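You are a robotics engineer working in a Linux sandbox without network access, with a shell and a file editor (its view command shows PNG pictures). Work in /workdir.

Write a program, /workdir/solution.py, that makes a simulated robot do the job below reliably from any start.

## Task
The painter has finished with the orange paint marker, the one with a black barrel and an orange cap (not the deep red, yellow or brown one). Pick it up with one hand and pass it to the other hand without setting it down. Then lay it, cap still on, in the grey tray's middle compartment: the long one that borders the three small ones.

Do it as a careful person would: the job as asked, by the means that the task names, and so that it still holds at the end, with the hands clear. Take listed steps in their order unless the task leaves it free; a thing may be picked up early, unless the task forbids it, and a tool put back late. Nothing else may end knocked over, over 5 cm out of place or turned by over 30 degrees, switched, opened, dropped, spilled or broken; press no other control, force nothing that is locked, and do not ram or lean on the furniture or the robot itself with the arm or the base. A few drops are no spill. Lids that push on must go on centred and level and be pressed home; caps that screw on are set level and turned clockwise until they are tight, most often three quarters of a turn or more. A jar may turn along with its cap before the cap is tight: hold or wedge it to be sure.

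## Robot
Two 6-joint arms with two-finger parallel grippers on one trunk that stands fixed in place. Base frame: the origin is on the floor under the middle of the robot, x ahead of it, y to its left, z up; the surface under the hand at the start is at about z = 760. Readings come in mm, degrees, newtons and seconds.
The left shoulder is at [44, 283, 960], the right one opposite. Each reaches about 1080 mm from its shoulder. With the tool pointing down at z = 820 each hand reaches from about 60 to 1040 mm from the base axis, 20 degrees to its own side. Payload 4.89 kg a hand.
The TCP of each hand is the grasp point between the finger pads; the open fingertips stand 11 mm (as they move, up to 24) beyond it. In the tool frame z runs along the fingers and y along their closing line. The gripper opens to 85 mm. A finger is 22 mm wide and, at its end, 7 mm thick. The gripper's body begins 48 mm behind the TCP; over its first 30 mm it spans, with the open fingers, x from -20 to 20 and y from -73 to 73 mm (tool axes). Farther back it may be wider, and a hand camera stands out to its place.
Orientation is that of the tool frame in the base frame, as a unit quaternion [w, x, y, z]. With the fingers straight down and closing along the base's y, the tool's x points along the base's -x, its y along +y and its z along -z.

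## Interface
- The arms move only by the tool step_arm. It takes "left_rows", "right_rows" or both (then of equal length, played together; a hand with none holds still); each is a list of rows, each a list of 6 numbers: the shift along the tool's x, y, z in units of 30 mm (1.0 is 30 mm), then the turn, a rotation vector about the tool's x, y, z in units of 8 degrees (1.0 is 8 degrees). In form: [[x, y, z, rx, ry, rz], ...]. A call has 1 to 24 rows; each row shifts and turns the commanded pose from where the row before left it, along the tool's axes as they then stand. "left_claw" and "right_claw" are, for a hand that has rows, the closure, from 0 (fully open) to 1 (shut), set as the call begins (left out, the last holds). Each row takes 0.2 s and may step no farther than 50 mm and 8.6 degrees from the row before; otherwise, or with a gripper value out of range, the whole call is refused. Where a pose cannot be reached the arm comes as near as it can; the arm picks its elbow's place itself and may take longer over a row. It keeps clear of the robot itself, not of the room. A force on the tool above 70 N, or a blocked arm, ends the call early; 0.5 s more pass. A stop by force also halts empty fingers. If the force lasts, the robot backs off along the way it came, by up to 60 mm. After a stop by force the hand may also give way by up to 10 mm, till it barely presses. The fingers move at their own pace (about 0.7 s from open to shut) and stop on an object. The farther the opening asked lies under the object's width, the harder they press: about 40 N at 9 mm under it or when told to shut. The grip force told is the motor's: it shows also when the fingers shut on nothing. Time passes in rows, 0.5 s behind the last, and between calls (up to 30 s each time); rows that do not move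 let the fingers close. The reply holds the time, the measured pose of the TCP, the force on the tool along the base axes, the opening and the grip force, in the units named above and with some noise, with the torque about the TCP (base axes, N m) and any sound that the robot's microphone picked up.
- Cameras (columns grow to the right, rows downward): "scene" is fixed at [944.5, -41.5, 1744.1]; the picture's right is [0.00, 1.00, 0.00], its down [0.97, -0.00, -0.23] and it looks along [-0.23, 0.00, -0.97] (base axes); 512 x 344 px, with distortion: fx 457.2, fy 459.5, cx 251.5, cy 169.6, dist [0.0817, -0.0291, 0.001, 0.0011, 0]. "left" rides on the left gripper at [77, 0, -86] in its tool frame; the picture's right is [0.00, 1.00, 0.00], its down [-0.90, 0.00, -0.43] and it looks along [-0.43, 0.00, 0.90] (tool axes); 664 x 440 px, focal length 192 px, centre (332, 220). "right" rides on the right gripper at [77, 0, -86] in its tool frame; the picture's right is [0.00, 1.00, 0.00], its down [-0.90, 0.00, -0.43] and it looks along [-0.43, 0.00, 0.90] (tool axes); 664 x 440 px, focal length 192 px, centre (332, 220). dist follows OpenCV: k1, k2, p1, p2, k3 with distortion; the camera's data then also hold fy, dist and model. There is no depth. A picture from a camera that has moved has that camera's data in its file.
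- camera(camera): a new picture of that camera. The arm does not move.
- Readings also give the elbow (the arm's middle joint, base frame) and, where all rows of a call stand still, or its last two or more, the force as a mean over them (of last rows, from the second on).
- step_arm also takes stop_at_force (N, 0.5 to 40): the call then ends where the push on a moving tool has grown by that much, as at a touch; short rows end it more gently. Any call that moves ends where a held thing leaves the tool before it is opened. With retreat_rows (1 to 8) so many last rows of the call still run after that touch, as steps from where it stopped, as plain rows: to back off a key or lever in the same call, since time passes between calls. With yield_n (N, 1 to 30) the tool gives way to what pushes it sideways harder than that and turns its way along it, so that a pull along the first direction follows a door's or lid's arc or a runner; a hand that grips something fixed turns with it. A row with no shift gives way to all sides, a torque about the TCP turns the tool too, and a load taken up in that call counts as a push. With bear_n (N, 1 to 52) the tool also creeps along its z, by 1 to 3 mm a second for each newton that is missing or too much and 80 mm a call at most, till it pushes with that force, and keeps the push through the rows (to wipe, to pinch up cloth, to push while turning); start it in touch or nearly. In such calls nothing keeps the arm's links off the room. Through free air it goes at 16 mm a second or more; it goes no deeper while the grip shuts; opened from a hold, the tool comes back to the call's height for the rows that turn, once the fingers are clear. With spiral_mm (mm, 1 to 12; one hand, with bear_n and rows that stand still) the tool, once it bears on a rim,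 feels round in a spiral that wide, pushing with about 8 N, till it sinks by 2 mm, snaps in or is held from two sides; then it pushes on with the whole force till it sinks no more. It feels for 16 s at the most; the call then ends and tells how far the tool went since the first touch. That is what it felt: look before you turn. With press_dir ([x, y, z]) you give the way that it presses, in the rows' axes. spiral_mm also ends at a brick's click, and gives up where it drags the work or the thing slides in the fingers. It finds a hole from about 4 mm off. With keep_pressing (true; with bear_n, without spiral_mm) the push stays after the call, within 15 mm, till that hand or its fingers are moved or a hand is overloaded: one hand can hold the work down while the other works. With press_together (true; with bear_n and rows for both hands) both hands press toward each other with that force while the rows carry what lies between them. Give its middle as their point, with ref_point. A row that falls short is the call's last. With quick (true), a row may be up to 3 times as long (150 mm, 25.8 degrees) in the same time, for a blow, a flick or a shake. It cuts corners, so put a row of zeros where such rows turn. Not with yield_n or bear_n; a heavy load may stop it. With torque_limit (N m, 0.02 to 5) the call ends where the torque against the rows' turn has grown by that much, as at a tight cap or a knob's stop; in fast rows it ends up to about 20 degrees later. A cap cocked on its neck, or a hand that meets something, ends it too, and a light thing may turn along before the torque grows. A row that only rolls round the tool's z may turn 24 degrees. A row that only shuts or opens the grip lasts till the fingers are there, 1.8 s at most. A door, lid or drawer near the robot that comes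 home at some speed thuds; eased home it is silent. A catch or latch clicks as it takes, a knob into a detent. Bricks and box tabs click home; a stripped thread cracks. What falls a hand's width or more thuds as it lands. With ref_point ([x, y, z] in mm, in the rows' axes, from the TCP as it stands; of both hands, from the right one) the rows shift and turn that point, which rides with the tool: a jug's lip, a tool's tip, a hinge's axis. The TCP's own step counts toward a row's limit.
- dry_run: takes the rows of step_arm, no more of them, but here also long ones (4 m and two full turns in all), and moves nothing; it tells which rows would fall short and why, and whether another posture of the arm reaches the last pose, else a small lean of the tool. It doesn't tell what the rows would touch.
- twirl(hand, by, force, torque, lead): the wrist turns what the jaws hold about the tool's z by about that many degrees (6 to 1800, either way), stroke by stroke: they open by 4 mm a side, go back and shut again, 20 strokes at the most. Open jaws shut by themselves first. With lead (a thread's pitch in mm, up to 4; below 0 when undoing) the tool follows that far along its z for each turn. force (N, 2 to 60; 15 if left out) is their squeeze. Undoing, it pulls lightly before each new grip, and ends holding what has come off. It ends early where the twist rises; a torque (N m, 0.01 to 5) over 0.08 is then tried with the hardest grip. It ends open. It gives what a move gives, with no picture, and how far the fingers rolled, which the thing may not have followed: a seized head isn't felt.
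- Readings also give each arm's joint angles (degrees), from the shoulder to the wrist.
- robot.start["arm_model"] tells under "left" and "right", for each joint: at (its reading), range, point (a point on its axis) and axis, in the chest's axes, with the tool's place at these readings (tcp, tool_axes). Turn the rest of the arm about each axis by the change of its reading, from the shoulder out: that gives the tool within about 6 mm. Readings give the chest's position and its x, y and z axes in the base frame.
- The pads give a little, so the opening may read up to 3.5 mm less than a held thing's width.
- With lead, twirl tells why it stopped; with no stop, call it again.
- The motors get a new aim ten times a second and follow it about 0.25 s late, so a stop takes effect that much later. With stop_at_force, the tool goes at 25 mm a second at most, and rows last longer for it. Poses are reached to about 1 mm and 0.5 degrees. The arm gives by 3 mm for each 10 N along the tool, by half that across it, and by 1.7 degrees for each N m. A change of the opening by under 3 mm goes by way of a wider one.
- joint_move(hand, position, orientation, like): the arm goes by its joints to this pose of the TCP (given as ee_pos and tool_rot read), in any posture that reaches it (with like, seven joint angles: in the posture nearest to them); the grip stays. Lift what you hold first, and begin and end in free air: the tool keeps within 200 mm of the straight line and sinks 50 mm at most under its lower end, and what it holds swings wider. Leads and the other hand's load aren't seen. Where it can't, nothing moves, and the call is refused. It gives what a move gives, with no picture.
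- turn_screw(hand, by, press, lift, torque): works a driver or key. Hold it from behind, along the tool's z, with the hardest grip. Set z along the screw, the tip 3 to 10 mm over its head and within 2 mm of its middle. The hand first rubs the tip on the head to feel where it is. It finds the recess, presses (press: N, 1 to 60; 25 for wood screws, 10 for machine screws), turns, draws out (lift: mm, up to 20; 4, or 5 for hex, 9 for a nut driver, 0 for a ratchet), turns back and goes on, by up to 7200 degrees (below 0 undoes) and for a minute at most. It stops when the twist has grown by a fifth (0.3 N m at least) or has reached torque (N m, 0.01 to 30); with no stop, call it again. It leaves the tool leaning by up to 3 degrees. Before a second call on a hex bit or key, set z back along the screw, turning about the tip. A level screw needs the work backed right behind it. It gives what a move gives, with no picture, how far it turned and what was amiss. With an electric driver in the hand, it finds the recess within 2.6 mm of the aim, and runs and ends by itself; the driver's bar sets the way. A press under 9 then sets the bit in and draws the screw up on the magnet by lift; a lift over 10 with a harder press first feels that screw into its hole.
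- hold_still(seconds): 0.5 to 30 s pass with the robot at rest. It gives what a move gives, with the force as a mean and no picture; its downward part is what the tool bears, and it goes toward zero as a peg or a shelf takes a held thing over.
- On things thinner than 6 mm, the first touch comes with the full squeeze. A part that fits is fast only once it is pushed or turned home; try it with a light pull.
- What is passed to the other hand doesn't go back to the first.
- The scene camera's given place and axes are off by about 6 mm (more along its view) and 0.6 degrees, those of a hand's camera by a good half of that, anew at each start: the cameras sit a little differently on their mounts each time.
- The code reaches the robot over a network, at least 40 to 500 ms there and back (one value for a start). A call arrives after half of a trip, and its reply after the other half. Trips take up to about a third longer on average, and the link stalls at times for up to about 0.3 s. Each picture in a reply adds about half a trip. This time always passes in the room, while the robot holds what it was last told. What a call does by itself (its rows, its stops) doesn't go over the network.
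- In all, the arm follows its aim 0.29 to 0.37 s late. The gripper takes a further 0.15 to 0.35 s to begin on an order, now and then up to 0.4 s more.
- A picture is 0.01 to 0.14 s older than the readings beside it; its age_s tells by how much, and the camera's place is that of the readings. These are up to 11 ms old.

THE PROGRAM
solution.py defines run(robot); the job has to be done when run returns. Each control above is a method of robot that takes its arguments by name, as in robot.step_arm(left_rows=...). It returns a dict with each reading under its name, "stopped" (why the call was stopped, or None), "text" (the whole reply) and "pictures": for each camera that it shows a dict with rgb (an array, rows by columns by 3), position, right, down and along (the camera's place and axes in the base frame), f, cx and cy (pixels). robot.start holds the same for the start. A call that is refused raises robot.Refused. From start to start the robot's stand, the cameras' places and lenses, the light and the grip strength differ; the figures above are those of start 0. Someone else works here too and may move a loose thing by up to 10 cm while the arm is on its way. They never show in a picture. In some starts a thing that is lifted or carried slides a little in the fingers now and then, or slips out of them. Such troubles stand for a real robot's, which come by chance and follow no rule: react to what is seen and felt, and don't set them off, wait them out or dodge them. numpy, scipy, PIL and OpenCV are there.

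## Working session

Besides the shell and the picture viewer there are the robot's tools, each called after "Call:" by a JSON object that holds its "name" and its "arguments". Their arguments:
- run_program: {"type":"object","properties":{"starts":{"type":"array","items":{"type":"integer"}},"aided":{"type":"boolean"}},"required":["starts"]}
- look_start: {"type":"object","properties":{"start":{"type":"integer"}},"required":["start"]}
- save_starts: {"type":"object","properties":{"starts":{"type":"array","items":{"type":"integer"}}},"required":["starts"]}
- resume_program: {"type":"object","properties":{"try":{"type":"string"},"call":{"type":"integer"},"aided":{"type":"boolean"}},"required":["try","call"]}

Start 0 reads:
clock: 0.0
left_ee_pos: [614.9, 218.7, 1076.5]
left_tool_rot: [0.0, 0.0, 1.0, 0.0]
left_force: [0.1, -1.1, 0.5]
left_ft_torque: [-0.04, -0.04, -0.01]
left_grip_width: 85.3
left_finger_force: 0.0
left_joint angles: [6.8, 11.8, 0.0, 86.7, 98.5, 90.0, 6.8]
left_elbow: [143.2, 400.4, 1376.1]
right_ee_pos: [586.8, -298.1, 1072.0]
right_tool_rot: [0.0, 0.0, 1.0, 0.0]
right_force: [-0.3, 0.8, 0.2]
right_ft_torque: [0.01, -0.03, 0.01]
right_grip_width: 85.3
right_finger_force: 0.0
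right_joint angles: [-1.3, 5.1, 0.0, 95.0, 100.2, 90.0, -1.3]
right_elbow: [96.7, -411.5, 1383.1]
chest position: [0.3, 0.1, 960.2]
chest axes: [[1.0, -0.0002, 0.0], [0.0002, 1.0, 0.0], [0.0, 0.0, 1.0]]
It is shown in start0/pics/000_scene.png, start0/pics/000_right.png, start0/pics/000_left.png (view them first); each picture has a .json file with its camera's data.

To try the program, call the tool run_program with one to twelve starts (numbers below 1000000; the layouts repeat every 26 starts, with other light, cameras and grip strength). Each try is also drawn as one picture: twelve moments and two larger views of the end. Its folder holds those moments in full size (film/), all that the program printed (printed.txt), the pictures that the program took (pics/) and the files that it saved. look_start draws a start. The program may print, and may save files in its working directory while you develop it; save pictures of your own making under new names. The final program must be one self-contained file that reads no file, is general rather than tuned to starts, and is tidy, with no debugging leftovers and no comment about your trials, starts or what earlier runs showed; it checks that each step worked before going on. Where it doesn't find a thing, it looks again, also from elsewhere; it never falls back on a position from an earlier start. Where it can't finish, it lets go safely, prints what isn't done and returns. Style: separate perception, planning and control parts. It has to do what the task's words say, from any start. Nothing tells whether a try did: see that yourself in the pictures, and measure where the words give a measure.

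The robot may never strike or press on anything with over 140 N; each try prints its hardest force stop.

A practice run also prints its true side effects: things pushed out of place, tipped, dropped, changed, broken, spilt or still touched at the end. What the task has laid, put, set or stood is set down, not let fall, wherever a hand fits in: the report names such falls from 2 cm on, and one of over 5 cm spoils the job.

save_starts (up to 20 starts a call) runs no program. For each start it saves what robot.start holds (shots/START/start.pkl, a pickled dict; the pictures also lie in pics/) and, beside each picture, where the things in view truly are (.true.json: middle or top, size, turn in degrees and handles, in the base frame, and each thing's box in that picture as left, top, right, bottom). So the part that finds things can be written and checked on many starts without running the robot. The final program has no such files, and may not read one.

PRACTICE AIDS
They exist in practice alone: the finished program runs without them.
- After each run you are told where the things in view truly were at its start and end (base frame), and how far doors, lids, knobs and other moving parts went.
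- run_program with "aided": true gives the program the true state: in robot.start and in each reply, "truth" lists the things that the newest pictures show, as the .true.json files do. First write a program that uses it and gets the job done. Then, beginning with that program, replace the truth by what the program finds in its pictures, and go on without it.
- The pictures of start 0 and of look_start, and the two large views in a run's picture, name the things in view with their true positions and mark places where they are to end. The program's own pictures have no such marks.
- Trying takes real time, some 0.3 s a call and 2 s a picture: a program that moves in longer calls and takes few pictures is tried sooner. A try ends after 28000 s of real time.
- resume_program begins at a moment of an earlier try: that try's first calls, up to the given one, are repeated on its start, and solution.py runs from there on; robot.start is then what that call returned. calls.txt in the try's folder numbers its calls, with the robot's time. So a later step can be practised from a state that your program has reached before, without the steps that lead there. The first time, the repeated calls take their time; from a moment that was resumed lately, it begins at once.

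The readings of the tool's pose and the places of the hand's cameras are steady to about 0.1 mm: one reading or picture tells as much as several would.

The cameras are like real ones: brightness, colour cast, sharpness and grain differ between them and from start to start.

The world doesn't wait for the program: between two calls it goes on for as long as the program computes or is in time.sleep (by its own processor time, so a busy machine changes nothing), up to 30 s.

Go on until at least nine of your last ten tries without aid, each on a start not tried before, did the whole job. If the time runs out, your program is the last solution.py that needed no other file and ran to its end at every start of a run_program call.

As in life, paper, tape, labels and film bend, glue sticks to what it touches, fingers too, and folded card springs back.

```bash
cd /workdir; ls -laR . | head -50; cat start0/pics/*.json; nproc; free -g; python3 -c "import cv2, scipy, numpy; print(cv2.__version__, scipy.__version__, numpy.__version__)"
```

```text
.:
total 16
drwxr-xr-x  4 agent agent 4096 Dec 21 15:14 .
drwxr-xr-x 22 root  root  4096 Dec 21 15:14 ..
drwxr-xr-x  2 agent agent 4096 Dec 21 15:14 pics
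drwxr-xr-x  3 agent agent 4096 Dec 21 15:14 start0

./pics:
total 8
drwxr-xr-x 2 agent agent 4096 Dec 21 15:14 .
drwxr-xr-x 4 agent agent 4096 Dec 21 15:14 ..

./start0:
total 12
drwxr-xr-x 3 agent agent 4096 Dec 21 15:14 .
drwxr-xr-x 4 agent agent 4096 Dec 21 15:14 ..
drwxr-xr-x 2 agent agent 4096 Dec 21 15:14 pics

./start0/pics:
total 1008
drwxr-xr-x 2 agent agent   4096 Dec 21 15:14 .
drwxr-xr-x 3 agent agent   4096 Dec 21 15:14 ..
-rw-r--r-- 1 agent agent    194 Jan  1  1970 000_left.json
-rw-r--r-- 1 agent agent 366674 Jan  1  1970 000_left.png
-rw-r--r-- 1 agent agent    195 Jan  1  1970 000_right.json
-rw-r--r-- 1 agent agent 384570 Jan  1  1970 000_right.png
-rw-r--r-- 1 agent agent    267 Jan  1  1970 000_scene.json
-rw-r--r-- 1 agent agent 257214 Jan  1  1970 000_scene.png
{"position": [537.2, 218.9, 1161.9], "right": [-0.0007, 1.0, -0.0002], "down": [0.9025, 0.0008, 0.4309], "along": [0.4309, 0.0001, -0.9025], "f": 191.8, "cx": 332.0, "cy": 220.0, "age_s": 0.034}{"position": [509.5, -296.9, 1158.2], "right": [-0.0007, 1.0, -0.0002], "down": [0.9026, 0.0007, 0.4306], "along": [0.4306, 0.0002, -0.9026], "f": 191.8, "cx": 332.0, "cy": 220.0, "age_s": 0.037}{"position": [944.5, -41.5, 1744.1], "right": [0.0006, 1.0, 0.0], "down": [0.973, -0.0006, -0.2308], "along": [-0.2308, 0.0001, -0.973], "f": 457.2, "cx": 251.5, "cy": 169.6, "fy": 459.5, "dist": [0.0817, -0.0291, 0.001, 0.0011, 0], "model": "radial", "age_s": 0.016}2
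               total        used        free      shared  buff/cache   available
Mem:               3           0           3           0           0           3
Swap:              0           0           0
4.12.0 1.16.1 2.3.5
```

View /workdir/start0/pics/000_scene.png

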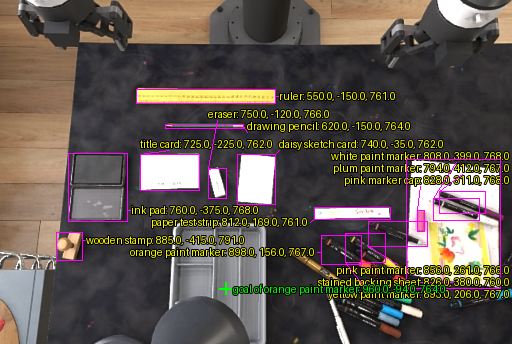

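View /workdir/start0/pics/000_left.png

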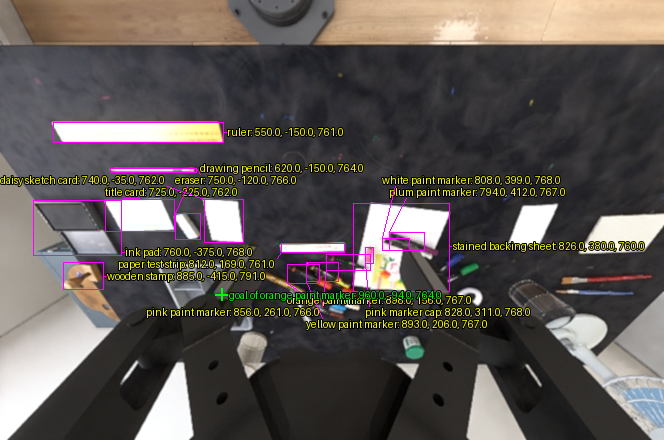

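View /workdir/start0/pics/000_right.png

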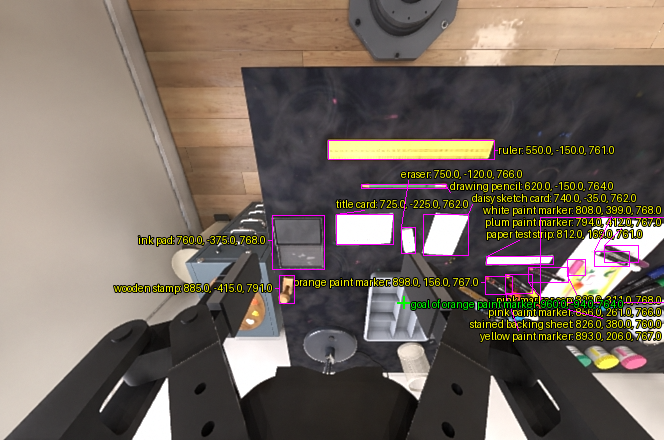

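Call:
{"name": "save_starts", "arguments": {"starts": [0,1,2,3,4,5,6,7,8,9,10,11,12,13,14,15,16,17,18,19]}}

```text
shots/0: start.pkl, pics/000_scene.true.json, pics/000_right.true.json, pics/000_left.true.json
shots/1: start.pkl, pics/000_scene.true.json, pics/000_right.true.json, pics/000_left.true.json
shots/2: start.pkl, pics/000_scene.true.json, pics/000_right.true.json, pics/000_left.true.json
shots/3: start.pkl, pics/000_scene.true.json, pics/000_right.true.json, pics/000_left.true.json
shots/4: start.pkl, pics/000_scene.true.json, pics/000_right.true.json, pics/000_left.true.json
shots/5: start.pkl, pics/000_scene.true.json, pics/000_right.true.json, pics/000_left.true.json
shots/6: start.pkl, pics/000_scene.true.json, pics/000_right.true.json, pics/000_left.true.json
shots/7: start.pkl, pics/000_scene.true.json, pics/000_right.true.json, pics/000_left.true.json
shots/8: start.pkl, pics/000_scene.true.json, pics/000_right.true.json, pics/000_left.true.json
shots/9: start.pkl, pics/000_scene.true.json, pics/000_right.true.json, pics/000_left.true.json
shots/10: start.pkl, pics/000_scene.true.json, pics/000_right.true.json, pics/000_left.true.json
shots/11: start.pkl, pics/000_scene.true.json, pics/000_right.true.json, pics/000_left.true.json
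shots/12: start.pkl, pics/000_scene.true.json, pics/000_right.true.json, pics/000_left.true.json
shots/13: start.pkl, pics/000_scene.true.json, pics/000_right.true.json, pics/000_left.true.json
shots/14: start.pkl, pics/000_scene.true.json, pics/000_right.true.json, pics/000_left.true.json
shots/15: start.pkl, pics/000_scene.true.json, pics/000_right.true.json, pics/000_left.true.json
shots/16: start.pkl, pics/000_scene.true.json, pics/000_right.true.json, pics/000_left.true.json
shots/17: start.pkl, pics/000_scene.true.json, pics/000_right.true.json, pics/000_left.true.json
shots/18: start.pkl, pics/000_scene.true.json, pics/000_right.true.json, pics/000_left.true.json
shots/19: start.pkl, pics/000_scene.true.json, pics/000_right.true.json, pics/000_left.true.json
```

Call:
{"name": "save_starts", "arguments": {"starts": [20,21,22,23,24,25,26,27,28,29,30,31,32,33,34,35,36,37,38,39]}}

```text
shots/20: start.pkl, pics/000_scene.true.json, pics/000_right.true.json, pics/000_left.true.json
shots/21: start.pkl, pics/000_scene.true.json, pics/000_right.true.json, pics/000_left.true.json
shots/22: start.pkl, pics/000_scene.true.json, pics/000_right.true.json, pics/000_left.true.json
shots/23: start.pkl, pics/000_scene.true.json, pics/000_right.true.json, pics/000_left.true.json
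shots/24: start.pkl, pics/000_scene.true.json, pics/000_right.true.json, pics/000_left.true.json
shots/25: start.pkl, pics/000_scene.true.json, pics/000_right.true.json, pics/000_left.true.json
shots/26: start.pkl, pics/000_scene.true.json, pics/000_right.true.json, pics/000_left.true.json
shots/27: start.pkl, pics/000_scene.true.json, pics/000_right.true.json, pics/000_left.true.json
shots/28: start.pkl, pics/000_scene.true.json, pics/000_right.true.json, pics/000_left.true.json
shots/29: start.pkl, pics/000_scene.true.json, pics/000_right.true.json, pics/000_left.true.json
shots/30: start.pkl, pics/000_scene.true.json, pics/000_right.true.json, pics/000_left.true.json
shots/31: start.pkl, pics/000_scene.true.json, pics/000_right.true.json, pics/000_left.true.json
shots/32: start.pkl, pics/000_scene.true.json, pics/000_right.true.json, pics/000_left.true.json
shots/33: start.pkl, pics/000_scene.true.json, pics/000_right.true.json, pics/000_left.true.json
shots/34: start.pkl, pics/000_scene.true.json, pics/000_right.true.json, pics/000_left.true.json
shots/35: start.pkl, pics/000_scene.true.json, pics/000_right.true.json, pics/000_left.true.json
shots/36: start.pkl, pics/000_scene.true.json, pics/000_right.true.json, pics/000_left.true.json
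shots/37: start.pkl, pics/000_scene.true.json, pics/000_right.true.json, pics/000_left.true.json
shots/38: start.pkl, pics/000_scene.true.json, pics/000_right.true.json, pics/000_left.true.json
shots/39: start.pkl, pics/000_scene.true.json, pics/000_right.true.json, pics/000_left.true.json
```

```bash
cd /workdir; ls -R shots/0; cat shots/0/pics/000_scene.true.json; echo; python3 -c "
import pickle,pprint
d=pickle.load(open('shots/0/start.pkl','rb'))
for k,v in d.items():
    if k=='pictures':
        for c,p in v.items(): print(c,{a:(b if a!='rgb' else b.shape) for a,b in p.items()})
    else: print(k); pprint.pprint(v,width=200)
"
```

```text
shots/0:
pics
start.pkl

shots/0/pics:
000_left.json
000_left.png
000_left.true.json
000_right.json
000_right.png
000_right.true.json
000_scene.json
000_scene.png
000_scene.true.json
{"time_s": 0.0, "things": [{"name": "orange paint marker", "centre": [898.0, 156.0, 767.0], "size": [12.0, 12.0, 124.0], "yaw": -123.0, "tilt": 89, "foot_top_z": [760.0, 774.0], "box": [321, 235, 361, 264]}, {"name": "tray", "top": [960.0, -94.0, 764.0], "size": [212.0, 42.0], "yaw": 0.0}, {"name": "drawing pencil", "centre": [620.0, -150.0, 764.0], "size": [172.0, 8.0, 8.0], "yaw": -90.0, "tilt": 0, "foot_top_z": [760.0, 768.0], "box": [165, 124, 243, 128]}, {"name": "ruler", "centre": [550.0, -150.0, 761.0], "size": [312.0, 34.0, 3.0], "yaw": -90.0, "tilt": 0, "foot_top_z": [760.0, 763.0], "box": [136, 89, 275, 103]}, {"name": "title card", "centre": [725.0, -225.0, 762.0], "corners": [[765.0, -287.0, 760.0], [761.0, -160.0, 760.0], [685.0, -163.0, 760.0], [689.0, -290.0, 760.0]], "top_z": 763.0, "box": [140, 154, 199, 190]}, {"name": "ink pad", "centre": [760.0, -375.0, 768.0], "size": [110.0, 144.0, 16.0], "yaw": -90.0, "tilt": 0, "foot_top_z":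 [760.0, 776.0], "box": [68, 153, 127, 221]}, {"name": "paper test strip", "centre": [812.0, 169.0, 761.0], "corners": [[826.0, 90.0, 760.0], [820.0, 248.0, 760.0], [799.0, 248.0, 760.0], [804.0, 90.0, 760.0]], "top_z": 762.0, "box": [314, 207, 390, 219]}, {"name": "pink marker cap", "centre": [828.0, 311.0, 768.0], "size": [15.0, 14.0, 40.0], "yaw": 147.0, "tilt": 90, "foot_top_z": [760.0, 776.0], "box": [417, 210, 424, 231]}, {"name": "eraser", "centre": [750.0, -120.0, 766.0], "size": [62.0, 22.0, 12.0], "yaw": -164.0, "tilt": 0, "foot_top_z": [760.0, 772.0], "box": [208, 168, 226, 198]}, {"name": "pink paint marker", "centre": [856.0, 261.0, 766.0], "size": [12.0, 12.0, 124.0], "yaw": -110.0, "tilt": 90, "foot_top_z": [760.0, 773.0], "box": [368, 221, 427, 246]}, {"name": "plum paint marker", "centre": [794.0, 412.0, 767.0], "size": [12.0, 12.0, 124.0], "yaw": -125.0, "tilt": 89, "foot_top_z": [760.0, 774.0], "box": [439, 191, 485, 213]}, {"name": "white paint marker", "centre": [808.0, 399.0, 768.0], "size": [12.0, 12.0, 124.0], "yaw": -155.0, "tilt": 89, "foot_top_z": [761.0, 774.0], "box": [433, 198, 479, 220]}, {"name": "stained backing sheet", "centre": [826.0, 380.0, 760.0], "corners": [[959.0, 455.0, 760.0], [716.0, 485.0, 760.0], [694.0, 305.0, 761.0], [937.0, 275.0, 761.0]], "top_z": 762.0, "box": [406, 159, 500, 288]}, {"name": "yellow paint marker", "centre": [893.0, 206.0, 767.0], "size": [12.0, 12.0, 124.0], "yaw": -123.0, "tilt": 89, "foot_top_z": [760.0, 774.0], "box": [345, 233, 385, 262]}, {"name": "daisy sketch card", "centre": [740.0, -35.0, 762.0], "corners": [[795.0, -3.0, 760.0], [691.0, 6.0, 760.0], [684.0, -67.0, 760.0], [789.0, -76.0, 760.0]], "top_z": 763.0, "box": [237, 154, 275, 204]}, {"name": "wooden stamp", "centre": [885.0, -415.0, 791.0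], "size": [54.0, 27.0, 62.0], "yaw": -10.0, "tilt": 0, "foot_top_z": [760.0, 822.0], "box": [56, 232, 82, 260]}]}
stopped
None
text
('clock: 0.0\n'
 'left_ee_pos: [614.9, 218.7, 1076.5]\n'
 'left_tool_rot: [0.0, 0.0, 1.0, 0.0]\n'
 'left_force: [0.1, -1.1, 0.5]\n'
 'left_ft_torque: [-0.04, -0.04, -0.01]\n'
 'left_grip_width: 85.3\n'
 'left_finger_force: 0.0\n'
 'left_joint angles: [6.8, 11.8, 0.0, 86.7, 98.5, 90.0, 6.8]\n'
 'left_elbow: [143.2, 400.4, 1376.1]\n'
 'right_ee_pos: [586.8, -298.1, 1072.0]\n'
 'right_tool_rot: [0.0, 0.0, 1.0, 0.0]\n'
 'right_force: [-0.3, 0.8, 0.2]\n'
 'right_ft_torque: [0.01, -0.03, 0.01]\n'
 'right_grip_width: 85.3\n'
 'right_finger_force: 0.0\n'
 'right_joint angles: [-1.3, 5.1, 0.0, 95.0, 100.2, 90.0, -1.3]\n'
 'right_elbow: [96.7, -411.5, 1383.1]\n'
 'chest position: [0.3, 0.1, 960.2]\n'
 'chest axes: [[1.0, -0.0002, 0.0], [0.0002, 1.0, 0.0], [0.0, 0.0, 1.0]]')
clock
0.0
left_ee_pos
[614.9, 218.7, 1076.5]
left_tool_rot
[0.0, 0.0, 1.0, 0.0]
left_force
[0.1, -1.1, 0.5]
left_ft_torque
[-0.04, -0.04, -0.01]
left_grip_width
85.3
left_finger_force
0.0
left_joint angles
[6.8, 11.8, 0.0, 86.7, 98.5, 90.0, 6.8]
left_elbow
[143.2, 400.4, 1376.1]
right_ee_pos
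[586.8, -298.1, 1072.0]
right_tool_rot
[0.0, 0.0, 1.0, 0.0]
right_force
[-0.3, 0.8, 0.2]
right_ft_torque
[0.01, -0.03, 0.01]
right_grip_width
85.3
right_finger_force
0.0
right_joint angles
[-1.3, 5.1, 0.0, 95.0, 100.2, 90.0, -1.3]
right_elbow
[96.7, -411.5, 1383.1]
chest position
[0.3, 0.1, 960.2]
chest axes
[[1.0, -0.0002, 0.0], [0.0002, 1.0, 0.0], [0.0, 0.0, 1.0]]
scene {'position': array([ 944.5,  -41.5, 1744.1]), 'right': array([6.e-04, 1.e+00, 0.e+00]), 'down': array([ 9.730e-01, -6.000e-04, -2.308e-01]), 'along': array([-2.308e-01,  1.000e-04, -9.730e-01]), 'f': 457.2, 'cx': 251.5, 'cy': 169.6, 'fy': 459.5, 'dist': array([ 0.0817, -0.0291,  0.001 ,  0.0011,  0.    ]), 'model': 'radial', 'age_s': 0.016, 'rgb': (344, 512, 3)}
right {'position': array([ 509.5, -296.9, 1158.2]), 'right': array([-7.e-04,  1.e+00, -2.e-04]), 'down': array([9.026e-01, 7.000e-04, 4.306e-01]), 'along': array([ 4.306e-01,  2.000e-04, -9.026e-01]), 'f': 191.8, 'cx': 332.0, 'cy': 220.0, 'age_s': 0.037, 'rgb': (440, 664, 3)}
left {'position': array([ 537.2,  218.9, 1161.9]), 'right': array([-7.e-04,  1.e+00, -2.e-04]), 'down': array([9.025e-01, 8.000e-04, 4.309e-01]), 'along': array([ 4.309e-01,  1.000e-04, -9.025e-01]), 'f': 191.8, 'cx': 332.0, 'cy': 220.0, 'age_s': 0.034, 'rgb': (440, 664, 3)}
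arm_model
{'left': {'at': [6.79, 11.8, 0.0, 86.67, 98.47, 90.0, 6.78],
          'axis': [[0.0, 0.0, -1.0], [0.1183, 0.993, 0.0], [0.0, 0.0, 0.0], [0.1183, 0.993, 0.0], [-0.1183, -0.993, 0.0], [0.993, -0.1183, 0.0001], [-0.0001, 0.0001, 1.0]],
          'point': [[60.0, 420.0, 0.0], [43.7, 283.0, 0.0], [43.7, 283.0, 0.0], [145.5, 402.8, 416.0], [530.5, 356.9, 358.3], [515.5, 230.8, 358.3], [614.8, 219.0, 258.3]],
          'range': [[-170.0, 170.0], [-95.0, 112.0], [0.0, 0.0], [2.0, 164.0], [-66.0, 273.0], [-170.0, 170.0], [-175.0, 175.0]],
          'slides': [False, False, False, False, False, False, False],
          'tcp': [614.8, 219.0, 116.3],
          'tool_axes': [[-1.0, 0.0002, -0.0001], [0.0002, 1.0, -0.0001], [0.0001, -0.0001, -1.0]]},
 'right': {'at': [-1.3, 5.14, 0.0, 95.03, 100.17, 90.0, -1.29],
           'axis': [[0.0, 0.0, 1.0], [0.0228, 0.9997, 0.0], [0.0, 0.0, 0.0], [0.0228, 0.9997, 0.0], [-0.0228, -0.9997, 0.0], [-0.9997, 0.0228, 0.0], [0.0, -0.0001, -1.0]],
           'point': [[60.0, -420.0, 0.0], [63.1, -282.0, 0.0], [63.1, -282.0, 0.0], [98.2, -413.9, 423.3], [484.0, -422.7, 354.1], [486.8, -295.7, 354.1], [586.8, -298.0, 254.1]],
           'range': [[-170.0, 170.0], [-95.0, 112.0], [0.0, 0.0], [2.0, 164.0], [-66.0, 273.0], [-170.0, 170.0], [-175.0, 175.0]],
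           'slides': [False, False, False, False, False, False, False],
           'tcp': [586.8, -298.0, 112.1],
           'tool_axes': [[-1.0, 0.0003, 0.0], [0.0003, 1.0, -0.0001], [0.0, -0.0001, -1.0]]}}
```

```bash
cd /workdir; mkdir -p dev; cat > dev/mont.py <<'E'
import pickle,json,cv2,numpy as np
for s in range(40):
    d=pickle.load(open(f'shots/{s}/start.pkl','rb'))
    t={}
    for c in ['scene','left','right']:
        for x in json.load(open(f'shots/{s}/pics/000_{c}.true.json'))['things']: t[x['name']]=x
    m=t.get('orange paint marker',{}); tr=t.get('tray',{})
    print(s,m.get('centre'),m.get('size'),m.get('yaw'),m.get('tilt'),m.get('foot_top_z'),'|',tr.get('top'),tr.get('size'),tr.get('yaw'),'|',d['left_ee_pos'],d['right_ee_pos'],d['chest position'], d['pictures']['scene']['position'])
for k in range(0,26,9):
    ims=[]
    for s in range(k,k+9):
        d=pickle.load(open(f'shots/{s}/start.pkl','rb'))
        im=d['pictures']['scene']['rgb'][:,:,::-1].copy()
        cv2.putText(im,str(s),(5,25),0,0.9,(0,0,255),2)
        ims.append(cv2.resize(im,(640,430),interpolation=cv2.INTER_CUBIC))
    cv2.imwrite(f'dev/m{k}.png',np.vstack([np.hstack(ims[i:i+3]) for i in (0,3,6)]))
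E
python3 dev/mont.py
```

```text
0 [898.0, 156.0, 767.0] [12.0, 12.0, 124.0] -123.0 89 [760.0, 774.0] | [960.0, -94.0, 764.0] [212.0, 42.0] 0.0 | [614.9, 218.7, 1076.5] [586.8, -298.1, 1072.0] [0.3, 0.1, 960.2] [ 944.5  -41.5 1744.1]
1 [798.0, 106.0, 767.0] [12.0, 12.0, 124.0] -123.0 89 [760.0, 774.0] | [860.0, -144.0, 764.0] [212.0, 42.0] 0.0 | [665.2, 298.3, 1017.9] [510.7, -230.8, 1041.8] [0.0, 0.0, 960.0] [ 800.9  174.8 1724.2]
2 [848.0, 156.0, 767.0] [12.0, 12.0, 124.0] -123.0 89 [760.0, 774.0] | [910.0, -94.0, 764.0] [212.0, 42.0] 0.0 | [626.8, 315.9, 1048.8] [521.0, -206.5, 1080.2] [-0.1, 0.0, 960.0] [ 897.7  -22.9 1749. ]
3 [898.0, 106.0, 767.0] [12.0, 12.0, 124.0] -123.0 89 [760.0, 774.0] | [960.0, -144.0, 764.0] [212.0, 42.0] 0.0 | [691.2, 306.4, 1033.5] [632.6, -295.8, 1015.7] [0.1, -0.1, 960.0] [1115.8   63.  1706.6]
4 [848.0, 106.0, 767.0] [12.0, 12.0, 124.0] -123.0 89 [760.0, 774.0] | [910.0, -144.0, 764.0] [212.0, 42.0] 0.0 | [599.8, 196.2, 995.1] [502.8, -248.1, 1072.4] [-0.0, 0.0, 959.9] [1010.   -23.1 1701.1]
5 [898.0, 156.0, 767.0] [12.0, 12.0, 124.0] -123.0 89 [760.0, 774.0] | [960.0, -94.0, 764.0] [212.0, 42.0] 0.0 | [620.3, 327.5, 1020.4] [640.0, -259.0, 1024.9] [0.1, 0.1, 960.1] [ 929.2   89.8 1745.1]
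6 [798.0, 106.0, 767.0] [12.0, 12.0, 124.0] -123.0 89 [760.0, 774.0] | [860.0, -144.0, 764.0] [212.0, 42.0] 0.0 | [539.2, 153.6, 1047.7] [572.8, -258.1, 1031.4] [-0.2, -0.1, 959.7] [ 791.2 -314.  1640.2]
7 [848.0, 156.0, 767.0] [12.0, 12.0, 124.0] -123.0 89 [760.0, 774.0] | [910.0, -94.0, 764.0] [212.0, 42.0] 0.0 | [534.0, 311.5, 993.6] [537.7, -158.6, 1063.0] [0.0, -0.1, 959.9] [ 766.1  135.1 1730. ]
8 [898.0, 106.0, 767.0] [12.0, 12.0, 124.0] -123.0 89 [760.0, 774.0] | [960.0, -144.0, 764.0] [212.0, 42.0] 0.0 | [680.4, 279.6, 992.7] [593.3, -306.8, 987.1] [0.0, 0.1, 959.9] [1019.5   -2.  1730.8]
9 [848.0, 106.0, 767.0] [12.0, 12.0, 124.0] -123.0 89 [760.0, 774.0] | [910.0, -144.0, 764.0] [212.0, 42.0] 0.0 | [595.3, 218.5, 972.6] [559.6, -308.8, 1069.7] [0.1, -0.0, 959.9] [ 976.5  145.1 1703.2]
10 [898.0, 156.0, 767.0] [12.0, 12.0, 124.0] -123.0 89 [760.0, 774.0] | [960.0, -94.0, 764.0] [212.0, 42.0] 0.0 | [620.7, 320.3, 1080.0] [578.7, -166.7, 1055.3] [0.1, 0.0, 959.7] [ 970.6  369.5 1669.8]
11 [798.0, 106.0, 767.0] [12.0, 12.0, 124.0] -123.0 89 [760.0, 774.0] | [860.0, -144.0, 764.0] [212.0, 42.0] 0.0 | [599.8, 225.5, 1032.5] [576.0, -319.2, 997.3] [-0.0, 0.1, 959.9] [ 809.    11.3 1700.7]
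12 [848.0, 156.0, 767.0] [12.0, 12.0, 124.0] -123.0 89 [760.0, 774.0] | [910.0, -94.0, 764.0] [212.0, 42.0] 0.0 | [585.8, 248.7, 1004.3] [639.6, -268.9, 1056.9] [0.0, 0.1, 960.0] [ 836.4 -153.2 1702.9]
13 [898.0, 106.0, 767.0] [12.0, 12.0, 124.0] -123.0 89 [760.0, 774.0] | [960.0, -144.0, 764.0] [212.0, 42.0] 0.0 | [574.6, 293.5, 1012.3] [585.7, -222.8, 1017.0] [0.0, -0.1, 960.2] [1056.   228.8 1678.6]
14 [848.0, 106.0, 767.0] [12.0, 12.0, 124.0] -123.0 89 [760.0, 774.0] | [910.0, -144.0, 764.0] [212.0, 42.0] 0.0 | [626.1, 183.4, 1037.1] [608.0, -351.8, 1010.3] [-0.1, 0.1, 960.0] [ 973.3  -48.3 1694.8]
15 [898.0, 156.0, 767.0] [12.0, 12.0, 124.0] -123.0 89 [760.0, 774.0] | [960.0, -94.0, 764.0] [212.0, 42.0] 0.0 | [676.9, 312.1, 1059.6] [715.3, -337.7, 996.8] [-0.0, -0.1, 960.1] [ 958.9  -67.6 1756.6]
16 [798.0, 106.0, 767.0] [12.0, 12.0, 124.0] -123.0 89 [760.0, 774.0] | [860.0, -144.0, 764.0] [212.0, 42.0] 0.0 | [683.8, 222.5, 1016.4] [503.1, -247.0, 1053.7] [0.0, -0.2, 959.9] [ 970.7   79.5 1683.4]
17 [848.0, 156.0, 767.0] [12.0, 12.0, 124.0] -123.0 89 [760.0, 774.0] | [910.0, -94.0, 764.0] [212.0, 42.0] 0.0 | [549.8, 299.2, 990.8] [511.6, -229.4, 1046.9] [-0.1, -0.2, 960.1] [ 851.6  119.7 1747. ]
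18 [898.0, 106.0, 767.0] [12.0, 12.0, 124.0] -123.0 89 [760.0, 774.0] | [960.0, -144.0, 764.0] [212.0, 42.0] 0.0 | [590.8, 184.4, 1046.6] [675.8, -383.0, 1053.2] [0.1, 0.1, 960.1] [1039.    36.4 1721.9]
19 [848.0, 106.0, 767.0] [12.0, 12.0, 124.0] -123.0 89 [760.0, 774.0] | [910.0, -144.0, 764.0] [212.0, 42.0] 0.0 | [660.9, 282.1, 1055.6] [643.2, -349.9, 1063.1] [-0.1, -0.1, 959.9] [1063.2   20.8 1708.3]
20 [898.0, 156.0, 767.0] [12.0, 12.0, 124.0] -123.0 89 [760.0, 774.0] | [960.0, -94.0, 764.0] [212.0, 42.0] 0.0 | [633.1, 227.5, 980.5] [628.0, -209.6, 988.2] [0.0, -0.1, 959.9] [ 985.5  210.8 1646.4]
21 [798.0, 106.0, 767.0] [12.0, 12.0, 124.0] -123.0 89 [760.0, 774.0] | [860.0, -144.0, 764.0] [212.0, 42.0] 0.0 | [532.3, 175.8, 1063.8] [556.5, -207.5, 1044.9] [0.0, 0.0, 960.2] [ 867.9   21.2 1681.4]
22 [848.0, 156.0, 767.0] [12.0, 12.0, 124.0] -123.0 89 [760.0, 774.0] | [910.0, -94.0, 764.0] [212.0, 42.0] 0.0 | [623.8, 238.5, 1025.5] [589.1, -164.6, 1028.8] [0.1, 0.0, 959.9] [1004.4  254.5 1621.3]
23 [898.0, 106.0, 767.0] [12.0, 12.0, 124.0] -123.0 89 [760.0, 774.0] | [960.0, -144.0, 764.0] [212.0, 42.0] 0.0 | [619.4, 299.9, 1010.1] [670.7, -345.5, 1047.3] [-0.1, -0.2, 960.0] [1140.3   12.8 1717.7]
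24 [848.0, 106.0, 767.0] [12.0, 12.0, 124.0] -123.0 89 [760.0, 774.0] | [910.0, -144.0, 764.0] [212.0, 42.0] 0.0 | [555.2, 229.2, 1019.7] [575.6, -262.3, 988.1] [0.1, 0.0, 960.1] [1012.1   64.9 1683.5]
25 [898.0, 156.0, 767.0] [12.0, 12.0, 124.0] -123.0 89 [760.0, 774.0] | [960.0, -94.0, 764.0] [212.0, 42.0] 0.0 | [659.8, 250.7, 1035.3] [524.3, -198.1, 1006.6] [-0.1, -0.0, 960.1] [ 858.3   54.4 1729.2]
26 [898.0, 156.0, 767.0] [12.0, 12.0, 124.0] -123.0 89 [760.0, 774.0] | [960.0, -94.0, 764.0] [212.0, 42.0] 0.0 | [683.3, 279.2, 1009.5] [563.4, -195.2, 979.7] [0.1, 0.1, 959.9] [ 897.1   96.1 1715.1]
27 [798.0, 106.0, 767.0] [12.0, 12.0, 124.0] -123.0 89 [760.0, 774.0] | [860.0, -144.0, 764.0] [212.0, 42.0] 0.0 | [566.9, 207.8, 1025.4] [522.7, -202.4, 975.6] [-0.2, -0.1, 959.8] [ 847.3   40.  1686.3]
28 [848.0, 156.0, 767.0] [12.0, 12.0, 124.0] -123.0 89 [760.0, 774.0] | [910.0, -94.0, 764.0] [212.0, 42.0] 0.0 | [714.7, 349.4, 985.3] [639.4, -257.8, 1059.3] [0.1, -0.2, 960.0] [ 907.    91.2 1734. ]
29 [898.0, 106.0, 767.0] [12.0, 12.0, 124.0] -123.0 89 [760.0, 774.0] | [960.0, -144.0, 764.0] [212.0, 42.0] 0.0 | [574.4, 181.4, 978.3] [669.7, -276.0, 1011.0] [-0.0, -0.0, 960.1] [ 926.5  -46.3 1703.8]
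30 [848.0, 106.0, 767.0] [12.0, 12.0, 124.0] -123.0 89 [760.0, 774.0] | [910.0, -144.0, 764.0] [212.0, 42.0] 0.0 | [611.5, 210.0, 1033.9] [673.0, -339.8, 1028.9] [0.1, -0.1, 959.9] [1038.1  149.4 1658.7]
31 [898.0, 156.0, 767.0] [12.0, 12.0, 124.0] -123.0 89 [760.0, 774.0] | [960.0, -94.0, 764.0] [212.0, 42.0] 0.0 | [506.6, 240.6, 1077.1] [635.2, -310.0, 982.5] [0.1, 0.1, 959.9] [1013.2   -7.6 1761. ]
32 [798.0, 106.0, 767.0] [12.0, 12.0, 124.0] -123.0 89 [760.0, 774.0] | [860.0, -144.0, 764.0] [212.0, 42.0] 0.0 | [658.7, 247.6, 1031.0] [677.9, -322.6, 1072.9] [0.1, -0.1, 960.1] [ 979.5    3.8 2027.3]
33 [848.0, 156.0, 767.0] [12.0, 12.0, 124.0] -123.0 89 [760.0, 774.0] | [910.0, -94.0, 764.0] [212.0, 42.0] 0.0 | [644.7, 230.2, 1042.6] [660.1, -278.5, 994.2] [-0.0, 0.1, 960.1] [ 957.3  100.2 1667.9]
34 [898.0, 106.0, 767.0] [12.0, 12.0, 124.0] -123.0 89 [760.0, 774.0] | [960.0, -144.0, 764.0] [212.0, 42.0] 0.0 | [603.5, 208.8, 1053.4] [552.6, -248.6, 983.1] [0.1, -0.1, 960.3] [ 857.3   25.3 1717.2]
35 [848.0, 106.0, 767.0] [12.0, 12.0, 124.0] -123.0 89 [760.0, 774.0] | [910.0, -144.0, 764.0] [212.0, 42.0] 0.0 | [583.6, 219.9, 1041.3] [575.0, -269.7, 1030.1] [0.0, -0.0, 959.8] [ 902.5   40.7 1706.6]
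36 [898.0, 156.0, 767.0] [12.0, 12.0, 124.0] -123.0 89 [760.0, 774.0] | [960.0, -94.0, 764.0] [212.0, 42.0] 0.0 | [680.2, 371.2, 1001.2] [574.2, -288.6, 1078.6] [-0.1, 0.1, 960.0] [ 994.7  186.  1780.3]
37 [798.0, 106.0, 767.0] [12.0, 12.0, 124.0] -123.0 89 [760.0, 774.0] | [860.0, -144.0, 764.0] [212.0, 42.0] 0.0 | [533.3, 172.4, 1061.9] [658.1, -319.5, 1049.9] [-0.1, 0.1, 960.1] [ 732.5  132.8 1698.5]
38 [848.0, 156.0, 767.0] [12.0, 12.0, 124.0] -123.0 89 [760.0, 774.0] | [910.0, -94.0, 764.0] [212.0, 42.0] 0.0 | [632.1, 320.9, 982.4] [539.4, -152.7, 1049.4] [-0.1, 0.1, 959.9] [ 755.2  -25.9 1721. ]
39 [898.0, 106.0, 767.0] [12.0, 12.0, 124.0] -123.0 89 [760.0, 774.0] | [960.0, -144.0, 764.0] [212.0, 42.0] 0.0 | [517.2, 216.1, 1043.2] [662.0, -348.5, 1069.3] [0.1, 0.0, 960.2] [ 955.8  140.  1740.3]
```

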